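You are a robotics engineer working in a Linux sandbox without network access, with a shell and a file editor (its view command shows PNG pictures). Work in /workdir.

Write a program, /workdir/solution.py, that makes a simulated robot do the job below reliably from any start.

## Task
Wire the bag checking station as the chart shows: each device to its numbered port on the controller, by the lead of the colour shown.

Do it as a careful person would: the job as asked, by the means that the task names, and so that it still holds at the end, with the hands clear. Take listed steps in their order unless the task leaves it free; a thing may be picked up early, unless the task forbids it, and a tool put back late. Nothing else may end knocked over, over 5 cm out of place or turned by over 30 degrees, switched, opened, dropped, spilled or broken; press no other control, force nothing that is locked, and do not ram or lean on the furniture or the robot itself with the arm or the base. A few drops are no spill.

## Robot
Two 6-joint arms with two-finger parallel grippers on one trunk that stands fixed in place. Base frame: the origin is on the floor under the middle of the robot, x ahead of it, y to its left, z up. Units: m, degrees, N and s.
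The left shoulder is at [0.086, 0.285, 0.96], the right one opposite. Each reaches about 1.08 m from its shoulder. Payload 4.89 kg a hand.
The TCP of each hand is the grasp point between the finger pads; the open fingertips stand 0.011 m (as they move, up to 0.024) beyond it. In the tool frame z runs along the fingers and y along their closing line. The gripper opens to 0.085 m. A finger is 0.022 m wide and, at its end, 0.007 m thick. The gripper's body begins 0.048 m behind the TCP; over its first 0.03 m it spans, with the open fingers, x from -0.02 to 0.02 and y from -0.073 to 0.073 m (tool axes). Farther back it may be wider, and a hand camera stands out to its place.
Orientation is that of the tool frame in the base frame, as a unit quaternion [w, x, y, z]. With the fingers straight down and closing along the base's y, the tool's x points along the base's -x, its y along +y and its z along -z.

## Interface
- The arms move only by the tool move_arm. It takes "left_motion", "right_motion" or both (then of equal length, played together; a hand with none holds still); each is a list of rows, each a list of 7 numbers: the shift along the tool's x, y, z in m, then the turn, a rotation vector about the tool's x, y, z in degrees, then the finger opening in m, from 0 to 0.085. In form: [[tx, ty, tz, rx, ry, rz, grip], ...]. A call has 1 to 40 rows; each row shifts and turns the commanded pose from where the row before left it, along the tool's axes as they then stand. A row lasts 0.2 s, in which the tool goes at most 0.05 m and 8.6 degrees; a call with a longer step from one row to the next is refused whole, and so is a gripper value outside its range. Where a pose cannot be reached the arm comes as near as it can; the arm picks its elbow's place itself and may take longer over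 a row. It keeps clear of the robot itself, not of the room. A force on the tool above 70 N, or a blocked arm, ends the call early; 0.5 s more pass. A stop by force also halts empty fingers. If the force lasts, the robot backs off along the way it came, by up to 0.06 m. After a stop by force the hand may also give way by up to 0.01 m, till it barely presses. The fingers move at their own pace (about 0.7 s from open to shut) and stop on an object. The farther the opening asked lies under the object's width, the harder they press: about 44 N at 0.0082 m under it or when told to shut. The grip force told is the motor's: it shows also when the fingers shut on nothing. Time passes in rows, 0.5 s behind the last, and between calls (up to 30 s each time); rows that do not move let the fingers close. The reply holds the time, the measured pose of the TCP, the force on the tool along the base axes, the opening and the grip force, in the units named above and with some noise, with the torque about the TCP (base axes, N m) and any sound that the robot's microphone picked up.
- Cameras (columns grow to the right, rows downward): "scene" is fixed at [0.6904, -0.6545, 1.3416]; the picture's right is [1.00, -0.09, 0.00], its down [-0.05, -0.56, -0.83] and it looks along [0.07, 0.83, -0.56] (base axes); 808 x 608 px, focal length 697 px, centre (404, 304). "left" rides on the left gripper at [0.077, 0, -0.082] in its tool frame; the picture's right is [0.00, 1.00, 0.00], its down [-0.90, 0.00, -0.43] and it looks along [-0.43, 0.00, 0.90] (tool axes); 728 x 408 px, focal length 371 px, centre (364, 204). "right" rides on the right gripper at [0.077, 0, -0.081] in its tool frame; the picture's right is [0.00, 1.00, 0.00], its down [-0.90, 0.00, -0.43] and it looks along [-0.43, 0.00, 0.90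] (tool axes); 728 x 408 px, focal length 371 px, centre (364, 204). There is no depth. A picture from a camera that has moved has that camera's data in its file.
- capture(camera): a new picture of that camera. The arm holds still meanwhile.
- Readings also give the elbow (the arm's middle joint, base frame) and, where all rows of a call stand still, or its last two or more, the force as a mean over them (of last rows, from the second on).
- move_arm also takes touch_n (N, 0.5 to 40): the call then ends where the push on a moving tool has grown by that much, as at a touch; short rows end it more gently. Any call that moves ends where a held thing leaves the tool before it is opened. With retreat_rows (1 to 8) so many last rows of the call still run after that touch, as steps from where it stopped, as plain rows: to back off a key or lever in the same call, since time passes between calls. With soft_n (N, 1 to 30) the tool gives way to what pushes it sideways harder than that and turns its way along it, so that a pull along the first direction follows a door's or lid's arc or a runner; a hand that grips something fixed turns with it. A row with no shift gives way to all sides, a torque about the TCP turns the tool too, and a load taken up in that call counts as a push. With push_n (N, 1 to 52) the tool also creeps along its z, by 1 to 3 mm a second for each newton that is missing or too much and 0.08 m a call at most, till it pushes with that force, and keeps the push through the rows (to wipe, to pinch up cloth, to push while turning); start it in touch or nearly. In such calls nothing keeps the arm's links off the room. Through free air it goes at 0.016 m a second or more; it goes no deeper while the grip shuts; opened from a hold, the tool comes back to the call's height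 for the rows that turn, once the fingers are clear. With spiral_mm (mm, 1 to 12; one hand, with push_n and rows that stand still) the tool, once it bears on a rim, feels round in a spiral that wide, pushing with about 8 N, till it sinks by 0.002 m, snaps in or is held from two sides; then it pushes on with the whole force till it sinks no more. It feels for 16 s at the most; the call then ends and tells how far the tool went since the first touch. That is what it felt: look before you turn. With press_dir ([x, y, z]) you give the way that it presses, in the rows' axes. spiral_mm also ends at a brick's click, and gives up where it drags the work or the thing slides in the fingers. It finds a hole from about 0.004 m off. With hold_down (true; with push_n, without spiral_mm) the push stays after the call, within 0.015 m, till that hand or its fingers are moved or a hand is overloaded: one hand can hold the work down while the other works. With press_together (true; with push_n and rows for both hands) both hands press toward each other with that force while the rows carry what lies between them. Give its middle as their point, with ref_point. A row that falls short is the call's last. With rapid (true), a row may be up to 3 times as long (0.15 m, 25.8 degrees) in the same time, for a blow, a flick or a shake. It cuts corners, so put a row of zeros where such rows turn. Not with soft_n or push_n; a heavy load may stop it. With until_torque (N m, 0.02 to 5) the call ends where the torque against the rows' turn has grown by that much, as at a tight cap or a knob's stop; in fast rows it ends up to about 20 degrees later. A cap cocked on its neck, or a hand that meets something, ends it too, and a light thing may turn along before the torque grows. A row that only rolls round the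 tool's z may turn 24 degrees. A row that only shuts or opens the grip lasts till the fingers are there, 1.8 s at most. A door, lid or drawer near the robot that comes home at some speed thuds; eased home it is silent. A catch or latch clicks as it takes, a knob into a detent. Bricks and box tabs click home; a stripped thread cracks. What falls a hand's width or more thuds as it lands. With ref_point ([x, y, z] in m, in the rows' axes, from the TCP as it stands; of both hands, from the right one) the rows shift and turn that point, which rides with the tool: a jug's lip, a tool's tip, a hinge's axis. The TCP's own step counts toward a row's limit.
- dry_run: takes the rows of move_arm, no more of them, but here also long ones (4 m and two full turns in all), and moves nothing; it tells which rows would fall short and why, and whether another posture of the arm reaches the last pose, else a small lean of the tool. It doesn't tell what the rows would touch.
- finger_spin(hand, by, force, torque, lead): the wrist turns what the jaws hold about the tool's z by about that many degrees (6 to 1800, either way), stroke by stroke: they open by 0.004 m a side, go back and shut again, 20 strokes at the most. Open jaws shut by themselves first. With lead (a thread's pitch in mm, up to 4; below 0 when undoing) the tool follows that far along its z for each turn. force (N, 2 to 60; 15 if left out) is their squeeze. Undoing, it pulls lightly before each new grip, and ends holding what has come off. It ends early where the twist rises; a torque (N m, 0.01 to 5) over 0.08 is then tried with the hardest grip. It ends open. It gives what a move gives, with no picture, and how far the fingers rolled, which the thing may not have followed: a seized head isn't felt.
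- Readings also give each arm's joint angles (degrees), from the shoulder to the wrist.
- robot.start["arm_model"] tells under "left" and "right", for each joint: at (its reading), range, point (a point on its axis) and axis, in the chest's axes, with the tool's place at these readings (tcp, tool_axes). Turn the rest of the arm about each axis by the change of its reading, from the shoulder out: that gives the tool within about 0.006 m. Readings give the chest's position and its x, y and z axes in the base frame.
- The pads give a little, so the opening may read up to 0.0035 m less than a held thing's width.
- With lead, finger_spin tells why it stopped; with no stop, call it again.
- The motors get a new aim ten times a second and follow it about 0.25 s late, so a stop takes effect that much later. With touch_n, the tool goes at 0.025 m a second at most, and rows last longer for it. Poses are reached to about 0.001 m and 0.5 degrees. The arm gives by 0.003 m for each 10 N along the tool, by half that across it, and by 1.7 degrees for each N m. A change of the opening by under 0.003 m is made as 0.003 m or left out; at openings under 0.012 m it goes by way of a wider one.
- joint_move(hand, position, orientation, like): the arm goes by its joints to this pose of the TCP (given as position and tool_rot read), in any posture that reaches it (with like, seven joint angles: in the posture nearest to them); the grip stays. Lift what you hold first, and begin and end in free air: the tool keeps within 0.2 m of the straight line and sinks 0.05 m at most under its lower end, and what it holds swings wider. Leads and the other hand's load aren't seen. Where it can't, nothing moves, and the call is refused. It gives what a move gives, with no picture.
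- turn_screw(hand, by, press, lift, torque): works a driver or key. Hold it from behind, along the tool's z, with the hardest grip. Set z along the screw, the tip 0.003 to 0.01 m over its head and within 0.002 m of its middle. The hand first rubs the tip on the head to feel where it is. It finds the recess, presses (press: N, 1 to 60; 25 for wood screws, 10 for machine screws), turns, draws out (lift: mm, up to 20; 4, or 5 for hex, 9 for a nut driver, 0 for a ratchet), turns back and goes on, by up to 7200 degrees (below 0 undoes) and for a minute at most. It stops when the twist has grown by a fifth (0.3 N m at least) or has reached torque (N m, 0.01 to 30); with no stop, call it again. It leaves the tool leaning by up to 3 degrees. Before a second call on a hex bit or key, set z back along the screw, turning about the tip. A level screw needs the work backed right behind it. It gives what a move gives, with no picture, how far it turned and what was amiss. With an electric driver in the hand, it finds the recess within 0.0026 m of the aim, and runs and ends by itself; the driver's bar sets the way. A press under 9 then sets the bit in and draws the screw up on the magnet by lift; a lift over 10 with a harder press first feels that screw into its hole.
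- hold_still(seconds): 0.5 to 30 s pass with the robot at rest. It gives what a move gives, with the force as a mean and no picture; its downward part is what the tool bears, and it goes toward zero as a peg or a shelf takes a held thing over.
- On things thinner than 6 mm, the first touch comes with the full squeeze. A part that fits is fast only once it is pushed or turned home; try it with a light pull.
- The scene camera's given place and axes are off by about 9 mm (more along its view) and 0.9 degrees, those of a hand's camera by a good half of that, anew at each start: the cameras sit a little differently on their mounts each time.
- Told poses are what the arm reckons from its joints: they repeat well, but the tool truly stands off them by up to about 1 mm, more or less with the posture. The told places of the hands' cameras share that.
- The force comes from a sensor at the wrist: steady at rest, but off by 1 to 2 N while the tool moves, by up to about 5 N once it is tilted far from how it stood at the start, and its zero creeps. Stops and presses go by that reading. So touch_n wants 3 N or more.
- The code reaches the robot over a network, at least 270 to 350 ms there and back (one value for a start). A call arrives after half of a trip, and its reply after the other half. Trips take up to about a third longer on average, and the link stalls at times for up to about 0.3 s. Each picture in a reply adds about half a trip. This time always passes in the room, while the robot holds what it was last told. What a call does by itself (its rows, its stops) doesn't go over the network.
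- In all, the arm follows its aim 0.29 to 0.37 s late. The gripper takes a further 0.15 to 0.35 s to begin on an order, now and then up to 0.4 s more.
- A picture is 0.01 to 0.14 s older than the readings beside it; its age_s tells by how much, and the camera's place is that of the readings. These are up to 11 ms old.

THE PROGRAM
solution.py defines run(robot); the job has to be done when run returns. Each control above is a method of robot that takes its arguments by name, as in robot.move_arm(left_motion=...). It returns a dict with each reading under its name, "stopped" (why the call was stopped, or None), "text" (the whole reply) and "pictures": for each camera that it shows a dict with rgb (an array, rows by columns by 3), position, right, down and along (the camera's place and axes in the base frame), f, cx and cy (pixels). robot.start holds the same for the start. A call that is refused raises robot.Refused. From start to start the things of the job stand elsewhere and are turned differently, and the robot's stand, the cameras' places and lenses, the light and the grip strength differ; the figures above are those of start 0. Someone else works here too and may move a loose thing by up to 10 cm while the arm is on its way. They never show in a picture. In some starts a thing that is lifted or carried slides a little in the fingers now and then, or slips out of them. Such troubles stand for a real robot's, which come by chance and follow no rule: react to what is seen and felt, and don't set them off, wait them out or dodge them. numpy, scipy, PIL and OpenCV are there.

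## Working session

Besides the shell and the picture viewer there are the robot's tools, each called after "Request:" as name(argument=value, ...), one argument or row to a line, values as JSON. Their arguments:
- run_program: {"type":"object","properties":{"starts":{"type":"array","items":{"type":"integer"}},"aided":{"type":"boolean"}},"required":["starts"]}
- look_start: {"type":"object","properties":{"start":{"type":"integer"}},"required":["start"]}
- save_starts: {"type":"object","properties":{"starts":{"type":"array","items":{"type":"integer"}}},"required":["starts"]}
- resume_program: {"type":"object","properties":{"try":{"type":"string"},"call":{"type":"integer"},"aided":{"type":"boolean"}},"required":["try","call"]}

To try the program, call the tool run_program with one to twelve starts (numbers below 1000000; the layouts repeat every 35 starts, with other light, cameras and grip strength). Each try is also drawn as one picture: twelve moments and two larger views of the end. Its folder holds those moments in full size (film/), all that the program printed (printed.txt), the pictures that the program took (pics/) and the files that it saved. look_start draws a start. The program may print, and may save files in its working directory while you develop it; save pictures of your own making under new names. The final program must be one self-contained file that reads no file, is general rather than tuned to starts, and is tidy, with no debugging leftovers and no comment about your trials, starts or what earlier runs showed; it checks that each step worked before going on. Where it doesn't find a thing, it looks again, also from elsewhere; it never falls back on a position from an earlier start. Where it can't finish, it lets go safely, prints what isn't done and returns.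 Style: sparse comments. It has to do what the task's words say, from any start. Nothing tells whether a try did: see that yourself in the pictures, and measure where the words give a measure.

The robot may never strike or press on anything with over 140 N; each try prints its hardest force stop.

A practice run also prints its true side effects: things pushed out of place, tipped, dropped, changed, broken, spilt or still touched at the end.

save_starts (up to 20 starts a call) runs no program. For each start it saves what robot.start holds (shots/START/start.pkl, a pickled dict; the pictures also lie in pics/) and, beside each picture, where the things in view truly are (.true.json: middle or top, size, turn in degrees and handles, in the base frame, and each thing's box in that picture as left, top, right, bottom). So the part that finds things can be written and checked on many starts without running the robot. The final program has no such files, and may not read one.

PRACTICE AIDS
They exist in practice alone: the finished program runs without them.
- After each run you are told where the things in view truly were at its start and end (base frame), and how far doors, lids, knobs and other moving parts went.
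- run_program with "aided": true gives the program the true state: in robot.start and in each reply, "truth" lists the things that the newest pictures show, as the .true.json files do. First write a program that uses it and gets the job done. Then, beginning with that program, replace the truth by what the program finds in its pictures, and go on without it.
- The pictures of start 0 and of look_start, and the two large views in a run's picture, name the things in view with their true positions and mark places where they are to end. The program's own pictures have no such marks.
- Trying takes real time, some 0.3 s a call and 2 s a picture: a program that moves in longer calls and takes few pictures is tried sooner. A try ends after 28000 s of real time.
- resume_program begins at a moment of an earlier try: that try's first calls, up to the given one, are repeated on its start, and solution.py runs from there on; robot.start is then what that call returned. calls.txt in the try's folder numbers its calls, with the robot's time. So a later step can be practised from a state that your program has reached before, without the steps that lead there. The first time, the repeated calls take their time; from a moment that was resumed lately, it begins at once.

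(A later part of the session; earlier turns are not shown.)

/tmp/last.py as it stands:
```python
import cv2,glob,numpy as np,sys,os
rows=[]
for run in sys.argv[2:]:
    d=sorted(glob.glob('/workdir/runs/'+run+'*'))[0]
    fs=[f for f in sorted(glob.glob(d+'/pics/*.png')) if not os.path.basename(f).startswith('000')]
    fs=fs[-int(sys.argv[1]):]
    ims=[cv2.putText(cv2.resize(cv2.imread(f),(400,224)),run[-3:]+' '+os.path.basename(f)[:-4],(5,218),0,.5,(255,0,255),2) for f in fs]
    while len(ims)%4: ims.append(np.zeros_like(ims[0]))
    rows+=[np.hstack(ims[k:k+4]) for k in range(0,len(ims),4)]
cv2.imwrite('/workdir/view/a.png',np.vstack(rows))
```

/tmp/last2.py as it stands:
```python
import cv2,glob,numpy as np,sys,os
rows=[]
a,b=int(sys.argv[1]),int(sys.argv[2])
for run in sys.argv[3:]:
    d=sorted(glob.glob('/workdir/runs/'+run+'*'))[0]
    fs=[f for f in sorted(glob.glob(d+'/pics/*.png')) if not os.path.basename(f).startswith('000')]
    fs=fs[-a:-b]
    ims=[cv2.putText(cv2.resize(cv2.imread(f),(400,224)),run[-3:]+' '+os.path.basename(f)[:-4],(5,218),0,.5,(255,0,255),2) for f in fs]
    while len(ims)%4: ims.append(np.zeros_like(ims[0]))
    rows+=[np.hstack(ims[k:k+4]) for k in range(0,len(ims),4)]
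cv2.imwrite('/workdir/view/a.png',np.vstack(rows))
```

View /workdir/view/a.png

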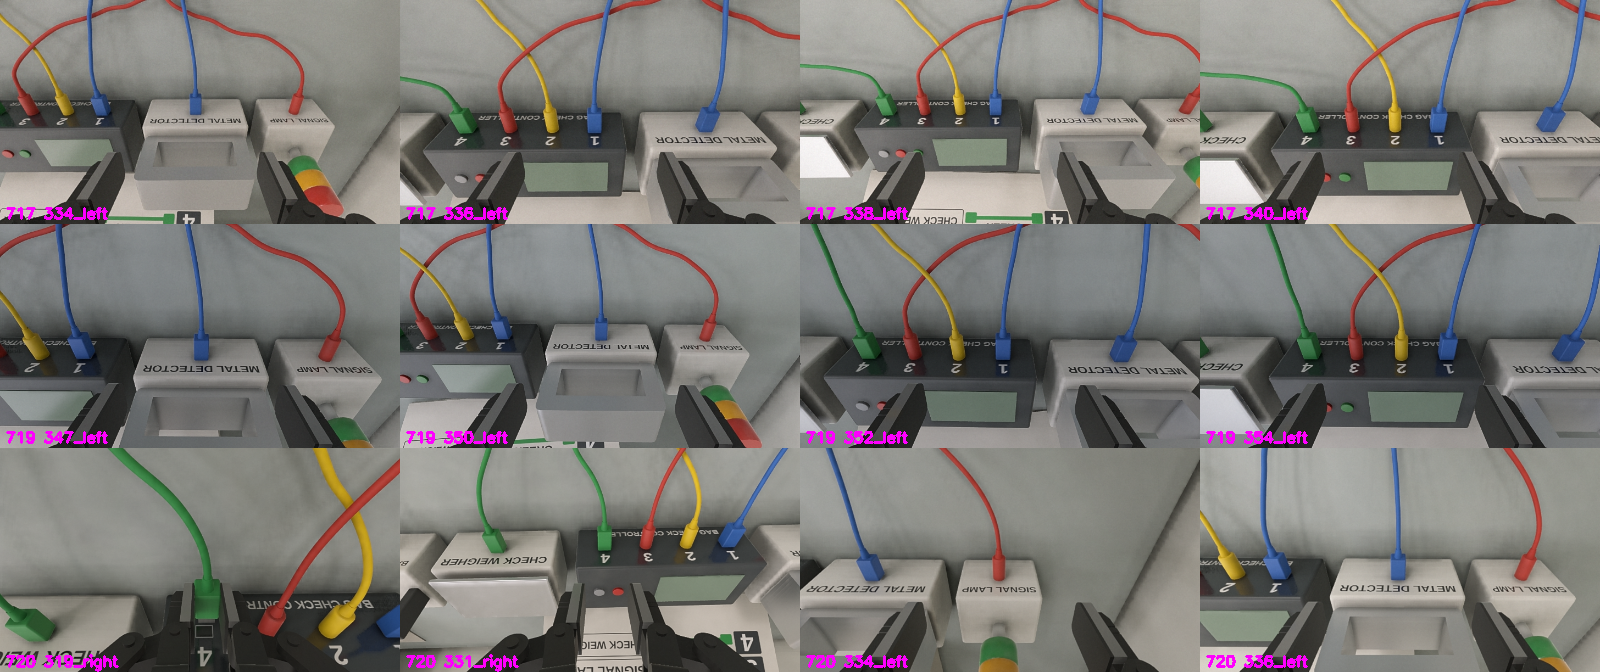

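Request:
run_program(
  starts=[724,725,726,727,728,729,730,731,732,733,734],
)

```text
start 724: the program ran to its end; ended at 681 s after 294 calls; force stops 0; side effects: none; picture: runs/081_start724/film.png
truly, at the start (base frame, m): blue lead middle [0.635, 0.313, 0.743]; blue plug middle [0.645, 0.177, 0.747], turned -171.0 degrees; blue plug middle [0.69, 0.188, 0.747], turned -161.0 degrees; yellow lead middle [0.586, -0.078, 0.712]; yellow plug middle [0.628, 0.075, 0.747], turned 157.0 degrees; yellow plug middle [0.671, 0.05, 0.747], turned -33.0 degrees; red lead middle [0.732, 0.318, 0.743]; red plug middle [0.77, 0.158, 0.747], turned -157.0 degrees; red plug middle [0.816, 0.175, 0.747], turned -157.0 degrees; green lead middle [0.839, -0.06, 0.743]; green plug middle [0.77, 0.049, 0.747], turned 35.0 degrees; green plug middle [0.809, 0.077, 0.747], turned 35.0 degrees
truly, at the end (base frame, m): blue lead middle [0.74, 0.253, 0.76]; blue plug middle [0.872, 0.185, 0.778], turned -90.0 degrees; blue plug middle [0.871, 0.315, 0.778], turned -90.0 degrees; yellow lead middle [0.74, -0.049, 0.757]; yellow plug middle [0.871, 0.135, 0.778], turned 85.0 degrees; yellow plug middle [0.87, -0.235, 0.779], turned -90.0 degrees; red lead middle [0.74, 0.271, 0.756]; red plug middle [0.871, 0.085, 0.778], turned -90.0 degrees; red plug middle [0.87, 0.455, 0.778], turned -90.0 degrees; green lead middle [0.757, -0.05, 0.759]; green plug middle [0.872, -0.095, 0.778], turned -90.0 degrees; green plug middle [0.872, 0.034, 0.777], turned -87.0 degrees; cracked wheel middle [0.771, -0.64, 0.824], turned -90.0 degrees
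yellow lead: the fingers did not get the plug

start 725: the program ran to its end; ended at 653 s after 293 calls; force stops 0; side effects: none; picture: runs/081_start725/film.png
truly, at the start (base frame, m): blue lead middle [0.67, 0.307, 0.743]; blue plug middle [0.684, 0.171, 0.747], turned -164.0 degrees; blue plug middle [0.731, 0.184, 0.747], turned -164.0 degrees; yellow lead middle [0.636, -0.086, 0.743]; yellow plug middle [0.649, 0.079, 0.747], turned -13.0 degrees; yellow plug middle [0.695, 0.068, 0.747], turned -13.0 degrees; red lead middle [0.847, 0.33, 0.743]; red plug middle [0.787, 0.19, 0.747], turned 145.0 degrees; red plug middle [0.827, 0.163, 0.747], turned 145.0 degrees; green lead middle [0.748, -0.067, 0.743]; green plug middle [0.773, 0.067, 0.747], turned -21.0 degrees; green plug middle [0.818, 0.05, 0.747], turned -21.0 degrees
truly, at the end (base frame, m): blue lead middle [0.742, 0.259, 0.758]; blue plug middle [0.872, 0.185, 0.778], turned -90.0 degrees; blue plug middle [0.872, 0.315, 0.778], turned -90.0 degrees; yellow lead middle [0.739, -0.051, 0.76]; yellow plug middle [0.871, 0.135, 0.779], turned -89.0 degrees; yellow plug middle [0.871, -0.235, 0.778], turned -90.0 degrees; red lead middle [0.744, 0.268, 0.758]; red plug middle [0.87, 0.086, 0.778], turned -93.0 degrees; green lead middle [0.741, -0.032, 0.758]; green plug middle [0.872, 0.035, 0.778], turned -89.0 degrees; green plug middle [0.872, -0.095, 0.778], turned -90.0 degrees
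blue lead: a move was stopped: stopped in row 10 (left hand): the force on the tool changed by as much as was asked; the commanded pose now lies on the row's line, as far along as the tool got

start 726: the program ran to its end; ended at 895 s after 384 calls; force stops 0; side effects: none; picture: runs/081_start726/film.png
truly, at the start (base frame, m): blue lead middle [0.665, 0.343, 0.743]; blue plug middle [0.665, 0.206, 0.747], turned -170.0 degrees; blue plug middle [0.713, 0.214, 0.747], turned -170.0 degrees; yellow lead middle [0.712, -0.125, 0.743]; yellow plug middle [0.662, 0.032, 0.747], turned 9.0 degrees; yellow plug middle [0.709, 0.04, 0.747], turned 9.0 degrees; red lead middle [0.774, 0.39, 0.743]; red plug middle [0.764, 0.225, 0.747], turned -175.0 degrees; red plug middle [0.812, 0.229, 0.747], turned -175.0 degrees; green lead middle [0.818, -0.014, 0.743]; green plug middle [0.764, 0.112, 0.747], turned 13.0 degrees; green plug middle [0.811, 0.123, 0.747], turned 13.0 degrees
truly, at the end (base frame, m): blue lead middle [0.742, 0.261, 0.76]; blue plug middle [0.872, 0.185, 0.778], turned -90.0 degrees; blue plug middle [0.872, 0.315, 0.778], turned -90.0 degrees; yellow lead middle [0.74, -0.051, 0.755]; yellow plug middle [0.87, 0.135, 0.778], turned -89.0 degrees; yellow plug middle [0.87, -0.235, 0.778], turned -90.0 degrees; red lead middle [0.74, 0.268, 0.757]; red plug middle [0.87, 0.085, 0.778], turned -90.0 degrees; red plug middle [0.871, 0.455, 0.778], turned -89.0 degrees; green lead middle [0.76, -0.014, 0.777]; green plug middle [0.871, -0.095, 0.778], turned -91.0 degrees; green plug middle [0.873, 0.035, 0.778], turned 90.0 degrees
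green lead: a move was stopped: stopped in row 2 (right hand): the held thing left the tool; the commanded pose is now the measured one

start 727: the program ran to its end; ended at 834 s after 351 calls; force stops 0; side effects: none; picture: runs/081_start727/film.png
truly, at the start (base frame, m): blue lead middle [0.716, 0.302, 0.743]; blue plug middle [0.67, 0.173, 0.747], turned 170.0 degrees; blue plug middle [0.717, 0.165, 0.747], turned 170.0 degrees; yellow lead middle [0.608, -0.147, 0.738]; yellow plug middle [0.645, 0.015, 0.747], turned -23.0 degrees; yellow plug middle [0.689, -0.004, 0.747], turned -23.0 degrees; red lead middle [0.815, 0.342, 0.743]; red plug middle [0.817, 0.177, 0.747], turned -171.0 degrees; red plug middle [0.864, 0.185, 0.747], turned -171.0 degrees; green lead middle [0.849, -0.02, 0.743]; green plug middle [0.811, 0.11, 0.747], turned 10.0 degrees; green plug middle [0.859, 0.118, 0.747], turned 10.0 degrees
truly, at the end (base frame, m): blue lead middle [0.742, 0.253, 0.759]; blue plug middle [0.872, 0.185, 0.778], turned -90.0 degrees; blue plug middle [0.872, 0.315, 0.778], turned -90.0 degrees; yellow lead middle [0.741, -0.047, 0.754]; yellow plug middle [0.871, 0.135, 0.778], turned -90.0 degrees; yellow plug middle [0.87, -0.235, 0.778], turned -92.0 degrees; red lead middle [0.737, 0.27, 0.754]; red plug middle [0.87, 0.086, 0.778], turned -93.0 degrees; red plug middle [0.87, 0.455, 0.778], turned -90.0 degrees; green lead middle [0.744, -0.052, 0.759]; green plug middle [0.872, 0.034, 0.778], turned -87.0 degrees; green plug middle [0.872, -0.095, 0.778], turned -90.0 degrees
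yellow lead: the arm has no room for its way

start 728: the program ran to its end; ended at 834 s after 357 calls; force stops 0; side effects: none; picture: runs/081_start728/film.png
truly, at the start (base frame, m): blue lead middle [0.761, 0.31, 0.743]; blue plug middle [0.74, 0.175, 0.747], turned -179.0 degrees; blue plug middle [0.788, 0.176, 0.747], turned -179.0 degrees; yellow lead middle [0.792, -0.196, 0.743]; yellow plug middle [0.743, -0.038, 0.747], turned 9.0 degrees; yellow plug middle [0.79, -0.03, 0.747], turned 9.0 degrees; red lead middle [0.857, 0.408, 0.743]; red plug middle [0.817, 0.26, 0.747], turned 155.0 degrees; red plug middle [0.86, 0.24, 0.747], turned 155.0 degrees; green lead middle [0.786, -0.079, 0.745]; green plug middle [0.776, 0.06, 0.747], turned -14.0 degrees; green plug middle [0.823, 0.049, 0.747], turned -14.0 degrees
truly, at the end (base frame, m): blue lead middle [0.742, 0.258, 0.758]; blue plug middle [0.872, 0.185, 0.778], turned -90.0 degrees; blue plug middle [0.872, 0.315, 0.778], turned -90.0 degrees; yellow lead middle [0.75, -0.054, 0.754]; yellow plug middle [0.87, 0.135, 0.778], turned -89.0 degrees; yellow plug middle [0.87, -0.235, 0.779], turned -90.0 degrees; red lead middle [0.741, 0.26, 0.759]; red plug middle [0.87, 0.085, 0.778], turned -90.0 degrees; green lead middle [0.753, -0.069, 0.758]; green plug middle [0.872, 0.035, 0.778], turned -89.0 degrees; green plug middle [0.872, -0.096, 0.778], turned -87.0 degrees

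start 729: the program ran to its end; ended at 778 s after 332 calls; force stops 0; side effects: none; picture: runs/081_start729/film.png
truly, at the start (base frame, m): blue lead middle [0.746, 0.319, 0.743]; blue plug middle [0.67, 0.205, 0.747], turned 156.0 degrees; blue plug middle [0.714, 0.186, 0.747], turned 156.0 degrees; yellow lead middle [0.752, -0.107, 0.743]; yellow plug middle [0.675, 0.044, 0.747], turned 26.0 degrees; yellow plug middle [0.719, 0.047, 0.747], turned 13.0 degrees; red lead middle [0.84, 0.395, 0.744]; red plug middle [0.821, 0.238, 0.747], turned 171.0 degrees; red plug middle [0.868, 0.231, 0.747], turned 171.0 degrees; green lead middle [0.807, -0.147, 0.744]; green plug middle [0.792, -0.015, 0.747], turned -7.0 degrees; green plug middle [0.829, -0.01, 0.747], turned 2.0 degrees
truly, at the end (base frame, m): blue lead middle [0.742, 0.251, 0.756]; blue plug middle [0.872, 0.185, 0.778], turned -91.0 degrees; blue plug middle [0.872, 0.315, 0.778], turned -90.0 degrees; yellow lead middle [0.777, -0.056, 0.77]; yellow plug middle [0.871, 0.135, 0.778], turned -90.0 degrees; yellow plug middle [0.87, -0.234, 0.779], turned -92.0 degrees; red lead middle [0.772, 0.269, 0.763]; red plug middle [0.871, 0.085, 0.778], turned 90.0 degrees; red plug middle [0.871, 0.455, 0.778], turned 91.0 degrees; green lead middle [0.781, -0.061, 0.771]; green plug middle [0.872, 0.035, 0.778], turned -89.0 degrees; green plug middle [0.872, -0.095, 0.778], turned -90.0 degrees; cracked wheel middle [0.771, -0.64, 0.824], turned -90.0 degrees
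green lead: the fingers came down on something
green lead: the fingers came down on something

start 730: the program ran to its end; ended at 1181 s after 539 calls; force stops 0; side effects: none; picture: runs/081_start730/film.png
truly, at the start (base frame, m): blue lead middle [0.697, 0.268, 0.743]; blue plug middle [0.661, 0.136, 0.747], turned 174.0 degrees; blue plug middle [0.709, 0.131, 0.747], turned 174.0 degrees; yellow lead middle [0.68, -0.13, 0.743]; yellow plug middle [0.667, 0.035, 0.747], turned -4.0 degrees; yellow plug middle [0.715, 0.031, 0.747], turned -4.0 degrees; red lead middle [0.836, 0.374, 0.743]; red plug middle [0.83, 0.229, 0.747], turned 156.0 degrees; red plug middle [0.874, 0.209, 0.747], turned 157.0 degrees; green lead middle [0.845, -0.188, 0.743]; green plug middle [0.796, -0.063, 0.747], turned 17.0 degrees; green plug middle [0.842, -0.049, 0.747], turned 17.0 degrees
truly, at the end (base frame, m): blue lead middle [0.756, 0.255, 0.757]; blue plug middle [0.872, 0.185, 0.778], turned -90.0 degrees; blue plug middle [0.872, 0.314, 0.778], turned -87.0 degrees; yellow lead middle [0.739, -0.041, 0.755]; yellow plug middle [0.87, 0.135, 0.779], turned -90.0 degrees; yellow plug middle [0.871, -0.235, 0.778], turned -90.0 degrees; red lead middle [0.771, 0.278, 0.757]; red plug middle [0.87, 0.086, 0.778], turned -92.0 degrees; red plug middle [0.87, 0.455, 0.778], turned -90.0 degrees; green lead middle [0.751, -0.005, 0.758]; green plug middle [0.871, 0.035, 0.778], turned -90.0 degrees; green plug middle [0.873, -0.095, 0.778], turned -90.0 degrees
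blue lead: a move was stopped: stopped in row 8 (left hand): the force on the tool changed by as much as was asked; the commanded pose now lies on the row's line, as far along as the tool got
blue lead: a move was stopped: stopped in row 3 (left hand): the held thing left the tool; the commanded pose is now the measured one
yellow lead: the fingers did not get the plug
yellow lead: the fingers did not get the plug
yellow lead: the fingers did not get the plug
yellow lead: a move was stopped: stopped in row 3 (right hand): the force on the tool changed by as much as was asked; the commanded pose now lies on the row's line, as far along as the tool got
yellow lead: a move was stopped: stopped in row 13 (left hand): the force on the tool changed by as much as was asked; the commanded pose now lies on the row's line, as far along as the tool got
green lead: the plug did not stay in its port
green lead: the plug did not stay in its port

start 731: the program ran to its end; ended at 682 s after 295 calls; force stops 0; side effects: none; picture: runs/081_start731/film.png
truly, at the start (base frame, m): blue lead middle [0.696, 0.3, 0.743]; blue plug middle [0.681, 0.164, 0.747], turned -176.0 degrees; blue plug middle [0.729, 0.167, 0.747], turned -176.0 degrees; yellow lead middle [0.704, -0.203, 0.744]; yellow plug middle [0.67, -0.045, 0.747], turned 4.0 degrees; yellow plug middle [0.697, -0.037, 0.747], turned 8.0 degrees; red lead middle [0.855, 0.295, 0.743]; red plug middle [0.8, 0.156, 0.747], turned 144.0 degrees; red plug middle [0.839, 0.128, 0.747], turned 144.0 degrees; green lead middle [0.737, -0.094, 0.743]; green plug middle [0.766, 0.04, 0.747], turned -22.0 degrees; green plug middle [0.81, 0.02, 0.747], turned -22.0 degrees
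truly, at the end (base frame, m): blue lead middle [0.741, 0.252, 0.76]; blue plug middle [0.872, 0.185, 0.778], turned -90.0 degrees; blue plug middle [0.872, 0.315, 0.778], turned -90.0 degrees; yellow lead middle [0.74, -0.052, 0.758]; yellow plug middle [0.871, 0.135, 0.779], turned -89.0 degrees; yellow plug middle [0.87, -0.236, 0.778], turned -88.0 degrees; red lead middle [0.76, 0.273, 0.765]; red plug middle [0.871, 0.455, 0.778], turned -90.0 degrees; red plug middle [0.871, 0.085, 0.778], turned -90.0 degrees; green lead middle [0.742, -0.032, 0.758]; green plug middle [0.872, 0.035, 0.778], turned -90.0 degrees; green plug middle [0.872, -0.095, 0.778], turned -90.0 degrees

start 732: the program ran to its end; ended at 979 s after 417 calls; force stops 0; side effects: none; picture: runs/081_start732/film.png
truly, at the start (base frame, m): blue lead middle [0.755, 0.34, 0.743]; blue plug middle [0.719, 0.208, 0.747], turned 175.0 degrees; blue plug middle [0.767, 0.203, 0.747], turned 175.0 degrees; yellow lead middle [0.714, -0.049, 0.743]; yellow plug middle [0.644, 0.101, 0.747], turned 17.0 degrees; yellow plug middle [0.69, 0.115, 0.747], turned 17.0 degrees; red lead middle [0.91, 0.344, 0.813]; red plug middle [0.816, 0.266, 0.748], turned 146.0 degrees; red plug middle [0.857, 0.237, 0.747], turned 145.0 degrees; green lead middle [0.849, -0.104, 0.743]; green plug middle [0.805, 0.022, 0.747], turned 16.0 degrees; green plug middle [0.851, 0.035, 0.747], turned 16.0 degrees
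truly, at the end (base frame, m): blue lead middle [0.802, 0.346, 0.758]; blue plug middle [0.872, 0.235, 0.778], turned -91.0 degrees; blue plug middle [0.872, 0.365, 0.778], turned -89.0 degrees; yellow lead middle [0.739, 0.0, 0.758]; yellow plug middle [0.871, 0.185, 0.778], turned -89.0 degrees; yellow plug middle [0.87, -0.185, 0.778], turned -91.0 degrees; red lead middle [0.806, 0.323, 0.76]; red plug middle [0.871, 0.135, 0.778], turned -90.0 degrees; red plug middle [0.871, 0.505, 0.778], turned -87.0 degrees; green lead middle [0.741, 0.024, 0.761]; green plug middle [0.872, 0.085, 0.778], turned -90.0 degrees; green plug middle [0.872, -0.045, 0.778], turned -90.0 degrees; cracked wheel middle [0.771, -0.59, 0.824], turned -90.0 degrees
blue lead: the fingers came down on something

start 733: the program ran to its end; ended at 742 s after 320 calls; force stops 0; side effects: none; picture: runs/081_start733/film.png
truly, at the start (base frame, m): blue lead middle [0.736, 0.297, 0.743]; blue plug middle [0.702, 0.164, 0.747], turned 176.0 degrees; blue plug middle [0.75, 0.161, 0.747], turned 176.0 degrees; yellow lead middle [0.645, -0.075, 0.743]; yellow plug middle [0.673, 0.087, 0.747], turned -18.0 degrees; yellow plug middle [0.719, 0.072, 0.747], turned -18.0 degrees; red lead middle [0.816, 0.401, 0.743]; red plug middle [0.817, 0.236, 0.747], turned -171.0 degrees; red plug middle [0.864, 0.243, 0.747], turned -171.0 degrees; green lead middle [0.758, 0.031, 0.743]; green plug middle [0.81, 0.157, 0.747], turned -32.0 degrees; green plug middle [0.85, 0.132, 0.747], turned -32.0 degrees
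truly, at the end (base frame, m): blue lead middle [0.742, 0.264, 0.759]; blue plug middle [0.872, 0.185, 0.778], turned -90.0 degrees; blue plug middle [0.872, 0.315, 0.778], turned -90.0 degrees; yellow lead middle [0.741, -0.053, 0.76]; yellow plug middle [0.871, 0.135, 0.778], turned -88.0 degrees; yellow plug middle [0.87, -0.235, 0.779], turned 85.0 degrees; red lead middle [0.739, 0.267, 0.758]; red plug middle [0.87, 0.085, 0.778], turned -91.0 degrees; red plug middle [0.87, 0.455, 0.778], turned -89.0 degrees; green lead middle [0.742, -0.03, 0.756]; green plug middle [0.872, 0.035, 0.778], turned -90.0 degrees; green plug middle [0.872, -0.095, 0.778], turned -90.0 degrees
blue lead: a move was stopped: stopped in row 6 (left hand): the force on the tool changed by as much as was asked; the commanded pose now lies on the row's line, as far along as the tool got

start 734: the program ran to its end; ended at 693 s after 298 calls; force stops 0; side effects: none; picture: runs/081_start734/film.png
truly, at the start (base frame, m): blue lead middle [0.649, 0.259, 0.743]; blue plug middle [0.661, 0.123, 0.747], turned -165.0 degrees; blue plug middle [0.707, 0.135, 0.747], turned -165.0 degrees; yellow lead middle [0.712, -0.111, 0.743]; yellow plug middle [0.638, 0.037, 0.747], turned 18.0 degrees; yellow plug middle [0.684, 0.052, 0.747], turned 18.0 degrees; red lead middle [0.82, 0.392, 0.743]; red plug middle [0.788, 0.23, 0.747], turned 177.0 degrees; red plug middle [0.836, 0.228, 0.747], turned 177.0 degrees; green lead middle [0.827, -0.095, 0.743]; green plug middle [0.774, 0.031, 0.747], turned 12.0 degrees; green plug middle [0.821, 0.042, 0.747], turned 12.0 degrees; new wheel middle [0.905, -0.415, 0.752], turned -90.0 degrees; cracked wheel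 middle [0.771, -0.64, 0.824], turned -90.0 degrees
truly, at the end (base frame, m): blue lead middle [0.742, 0.261, 0.758]; blue plug middle [0.872, 0.185, 0.778], turned -90.0 degrees; blue plug middle [0.872, 0.315, 0.778], turned -89.0 degrees; yellow lead middle [0.739, -0.05, 0.759]; yellow plug middle [0.87, 0.135, 0.779], turned -89.0 degrees; yellow plug middle [0.87, -0.235, 0.778], turned -91.0 degrees; red lead middle [0.746, 0.272, 0.759]; red plug middle [0.87, 0.085, 0.778], turned -91.0 degrees; red plug middle [0.871, 0.455, 0.778], turned -90.0 degrees; green lead middle [0.742, -0.033, 0.757]; green plug middle [0.872, 0.035, 0.778], turned -90.0 degrees; green plug middle [0.872, -0.095, 0.778], turned -90.0 degrees; cracked wheel middle [0.771, -0.64, 0.824], turned -90.0 degrees
```

```bash
cd /workdir; python /tmp/last2.py 16 8 081_start725 081_start728; cp view/a.png view/b.png; python /tmp/last.py 16 081_start730; for s in 725 728 730; do echo == $s; cat runs/081_start$s/printed.txt | cut -c1-120; done; grep -n -i -E "thud|click|left the tool|sound" runs/081_start730/calls.txt | cut -c1-220 | head -50; head -5 runs/081_start730/calls.txt | cut -c1-300
```

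```text
== 725
blue lead: a move was stopped: stopped in row 10 (left hand): the force on the tool changed by as much as was asked; the
== 728
== 730
blue lead: a move was stopped: stopped in row 8 (left hand): the force on the tool changed by as much as was asked; the 
blue lead: a move was stopped: stopped in row 3 (left hand): the held thing left the tool; the commanded pose is now the
yellow lead: the fingers did not get the plug
yellow lead: the fingers did not get the plug
yellow lead: the fingers did not get the plug
yellow lead: a move was stopped: stopped in row 3 (right hand): the force on the tool changed by as much as was asked; t
yellow lead: a move was stopped: stopped in row 13 (left hand): the force on the tool changed by as much as was asked; t
green lead: the plug did not stay in its port
green lead: the plug did not stay in its port
1 2.6 s move_arm
2 2.9 s capture
3 3.4 s capture
4 5.2 s move_arm
5 5.5 s capture
```

View /workdir/view/b.png

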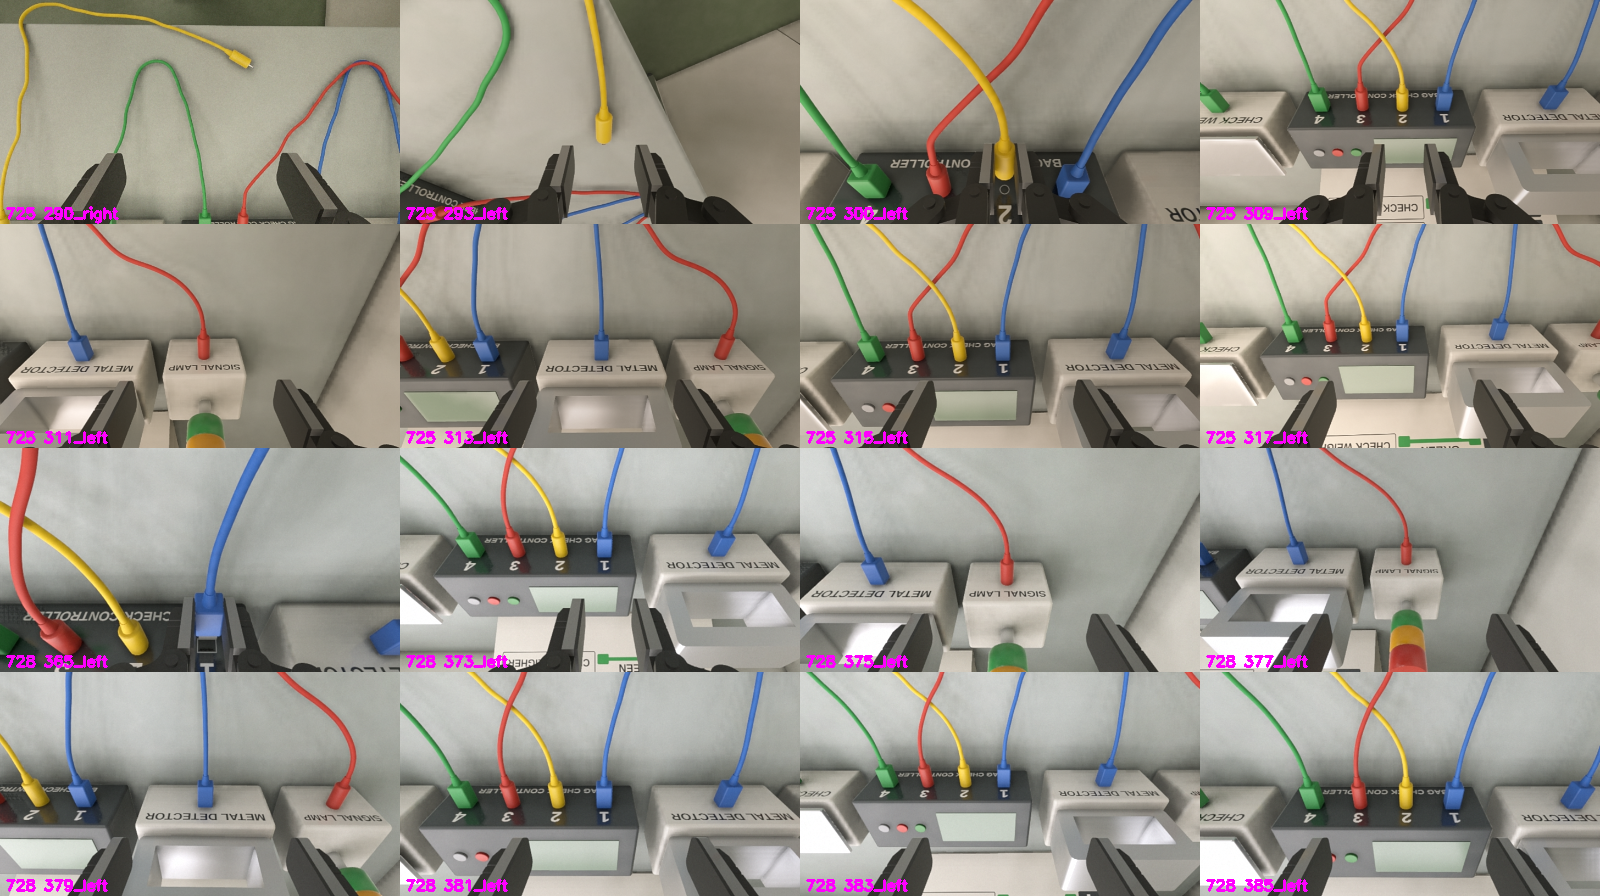

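View /workdir/view/a.png

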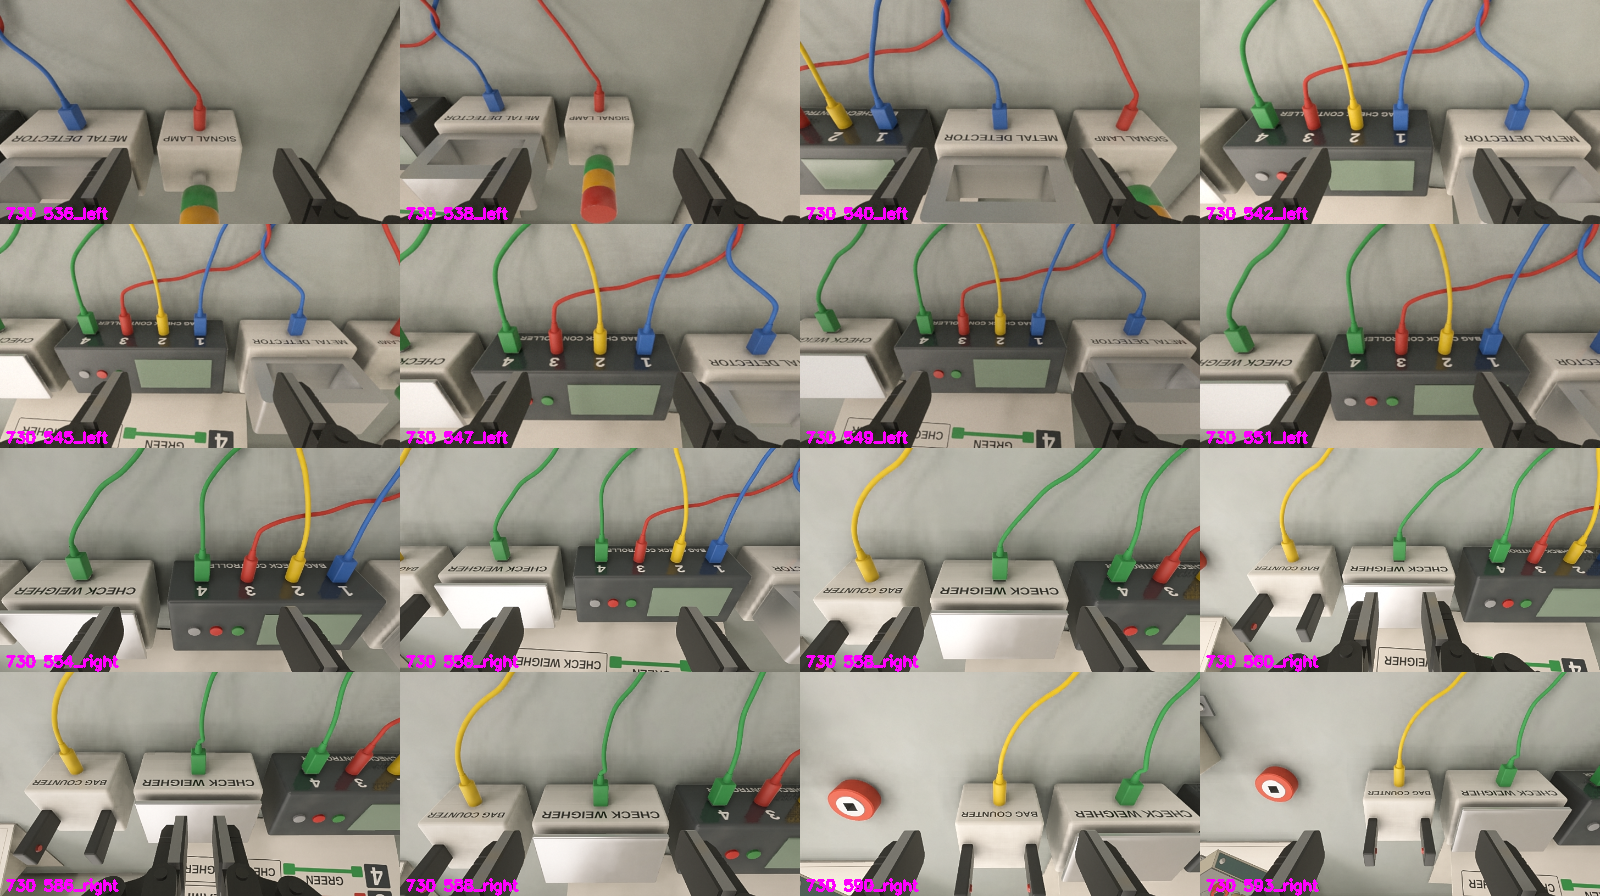

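View /workdir/runs/081_start730/film.png

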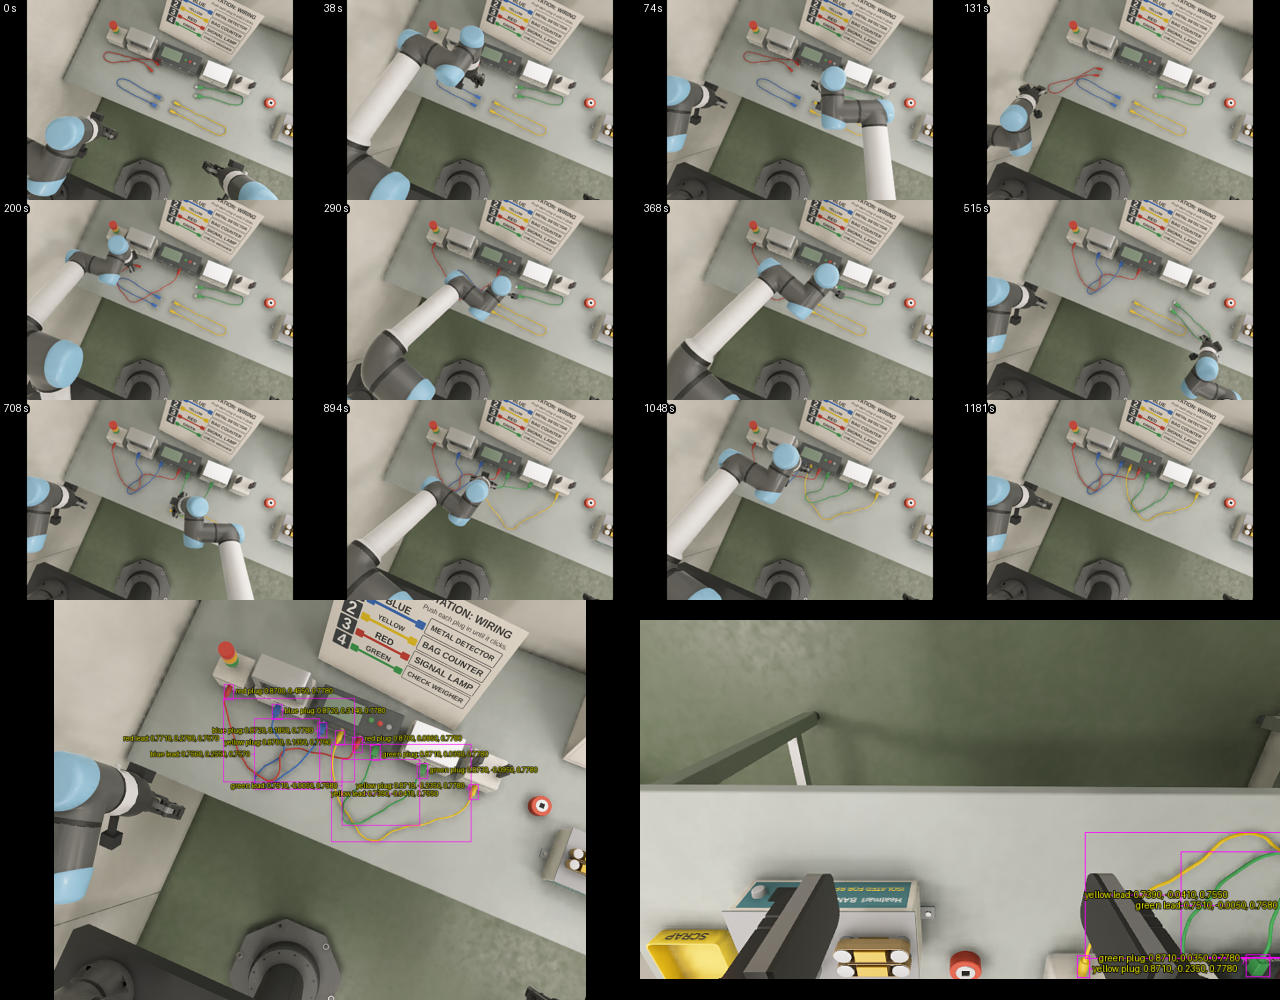

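```bash
cd /workdir; ls runs/081_start730/pics | grep png | tail -40 | tr '\n' ' '; echo; tail -60 runs/081_start730/calls.txt | tr '\n' ';'; echo; grep -n "did not stay" -B45 -A25 solution.py | sed -n 1,200p
```

```text
472_left.png 474_left.png 476_left.png 479_left.png 481_left.png 483_left.png 486_right.png 488_right.png 490_right.png 497_right.png 499_right.png 502_left.png 504_left.png 506_left.png 508_left.png 511_left.png 513_left.png 515_left.png 517_left.png 520_right.png 522_right.png 524_right.png 531_right.png 533_right.png 536_left.png 538_left.png 540_left.png 542_left.png 545_left.png 547_left.png 549_left.png 551_left.png 554_right.png 556_right.png 558_right.png 560_right.png 586_right.png 588_right.png 590_right.png 593_right.png 
480 1086.4 s capture;481 1089.8 s move_arm;482 1092.3 s move_arm;483 1092.6 s capture;484 1096.0 s move_arm;485 1096.3 s capture;486 1098.2 s move_arm;487 1098.5 s capture;488 1100.5 s move_arm;489 1100.8 s capture;490 1104.1 s move_arm;491 1104.4 s capture;492 1106.0 s move_arm;493 1106.3 s capture;494 1109.7 s move_arm;495 1110.0 s capture;496 1111.5 s move_arm;497 1111.8 s capture;498 1115.2 s move_arm;499 1119.3 s move_arm;500 1119.6 s capture;501 1123.0 s move_arm;502 1123.2 s capture;503 1125.3 s move_arm;504 1125.6 s capture;505 1129.0 s move_arm;506 1129.2 s capture;507 1131.2 s move_arm;508 1132.5 s move_arm;509 1134.5 s move_arm;510 1136.7 s move_arm;511 1138.0 s move_arm;512 1139.4 s move_arm;513 1140.8 s move_arm;514 1142.1 s move_arm;515 1143.5 s move_arm;516 1144.9 s move_arm;517 1146.0 s move_arm;518 1147.2 s move_arm;519 1148.4 s move_arm;520 1149.6 s move_arm;521 1150.8 s move_arm;522 1152.0 s move_arm;523 1153.1 s move_arm;524 1154.3 s move_arm;525 1155.4 s move_arm;526 1156.8 s move_arm;527 1158.1 s move_arm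;528 1159.3 s move_arm;529 1162.5 s move_arm;530 1167.8 s move_arm;531 1168.1 s capture;532 1170.3 s move_arm;533 1170.6 s capture;534 1172.6 s move_arm;535 1172.9 s capture;536 1174.3 s move_arm;537 1177.4 s move_arm;538 1177.7 s capture;539 1180.9 s move_arm;
1669-                return True
1670-            if self.arms.width(hand) < 0.002:
1671-                raise Trouble("the plug slipped out of the fingers")
1672-            (place, axes), load = self.arms.pose(hand), self.arms.force(hand) - free
1673-            give = np.clip((load - load @ inward * inward) / 6000, -0.001, 0.001)
1674-            goal = (place + stroke * inward * (-load @ inward < 28) + give, rock @ axes)
1675-            if self.arms.play({hand: self.arms.rows(hand, [goal], 0.003)}, touch_n=36):
1676-                break
1677-        return "snap" in self.arms.heard
1678-
1679-    def insert(self, hand, plug, held, port):
1680-        front = self.benches[hand].front
1681-        for _ in range(3):
1682-            held, tip = self.aim(hand, plug, held, port)
1683-            free = self.arms.force(hand)
1684-            self.arms.heard.discard("snap")
1685-            on_rim = self.arms.feel(hand, 0.008 * front.inward, force=10, step=0.001)
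1686-            place, axes = self.arms.pose(hand)
1687-            rest = plug.model.tip + front.gap(place + axes @ tip)
1688-            if not on_rim and self.push(hand, (rest / 2, rest / 2 + 0.003, 0.003), free, rockings=0):
1689-                return
1690-            self.arms.play({hand: [[0.0] * 7] * 3}, push_n=10, spiral_mm=4, press_dir=(front.inward @ axes).tolist())
1691-            if self.push(hand, [0.003] * 4, free):
1692-                return
1693-            if front.gap(fit_held(self.arms.look(hand), plug, held).tip()) < -0.005:
1694-                return self.press_home(hand, plug, port)
1695-            place, axes = self.arms.pose(hand)
1696-            self.arms.go({hand: [(place + (front.gap(place + axes @ tip) - 0.018) * front.inward, axes)]}, step=0.005, within=0.012)
1697-            if not self.holds(hand, plug):
1698-                raise Trouble("the plug slipped out of the fingers")
1699-        raise Trouble("the plug did not find its port")
1700-
1701-    def behind(self, hand, plug, port):
1702-        """A hold on the boot of a plug that stands in its port."""
1703-        front = self.benches[hand].front
1704-        point = front.at(front.along(port.place), port.place[2] - 0.004) - (plug.model.length + 0.021) * front.inward
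1705-        return Grasp(point, front.heading, TILT, plug.model.width + 0.01)
1706-
1707-    def press_home(self, hand, plug, port):
1708-        """Pushes a plug from behind its body, where it cannot slide in the fingers."""
1709-        behind = self.behind(hand, plug, port)
1710-        self.arms.grip(hand, behind.opening)
1711-        self.arms.go({hand: [behind.pose()]}, within=0.002, step=0.01)
1712-        self.arms.grip(hand, 0.0)
1713-        if not 0.002 < self.arms.width(hand) < 0.009:
1714:            raise Trouble("the plug did not stay in its port")
1715-        self.arms.heard.discard("snap")
1716-        self.push(hand, (0.005, *[0.003] * 5), self.arms.force(hand))
1717-
1718-    def let_go(self, hand):
1719-        """Sets down whatever the hand holds and comes away."""
1720-        if self.arms.openings[hand] == 0 and self.arms.width(hand) > 0.0008 and hand in self.benches:
1721-            bench, (place, axes) = self.benches[hand], self.arms.pose(hand)
1722-            if place[2] > bench.table + 0.035:
1723-                out = bench.at(bench.front.along(place), np.clip(bench.front.gap(place), 0.11, 0.22), place[2] - bench.table)
1724-                with suppress(Trouble):
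1725-                    self.arms.go({hand: [(out, axes)]}, touch_n=9)
1726-                self.arms.feel(hand, (bench.table + 0.029 - place[2]) * UP, step=0.005)
1727-        self.release(hand)
1728-
1729-    def release(self, hand):
1730-        if self.arms.openings[hand] == 0:
1731-            self.arms.grip(hand, self.arms.width(hand) + 0.012)
1732-        self.rise(hand)
1733-
1734-    def drag(self, lead, drag):
1735-        """Draws a plug into the open by its cord."""
1736-        hand, pinch = lead.hand, drag.pinches[0]
1737-        lead.tried.append(("drag", drag.site.place))
1738-        self.arms.openings[hand] = 0.04
1739-        self.travel(hand, pinch.pose(0.04))
```

```bash
cd /workdir; python - <<'E'
import cv2,numpy as np
d='/workdir/runs/081_start730/pics/'
ims=[]
for n,box in (('556_right',(130,120,260,250)),('558_right',(300,130,430,260)),('560_right',(300,110,430,240)),('586_right',(300,90,430,220)),('588_right',(300,130,430,260)),('590_right',(530,130,660,260))):
    im=cv2.imread(d+n+'.png')[box[1]:box[3],box[0]:box[2]]
    ims.append(cv2.putText(cv2.resize(im,(520,520),interpolation=cv2.INTER_CUBIC),n,(5,20),0,.7,(255,0,255),2))
cv2.imwrite('view/a.png',np.vstack([np.hstack(ims[:3]),np.hstack(ims[3:])]))
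E
```

```text
(no output)
```

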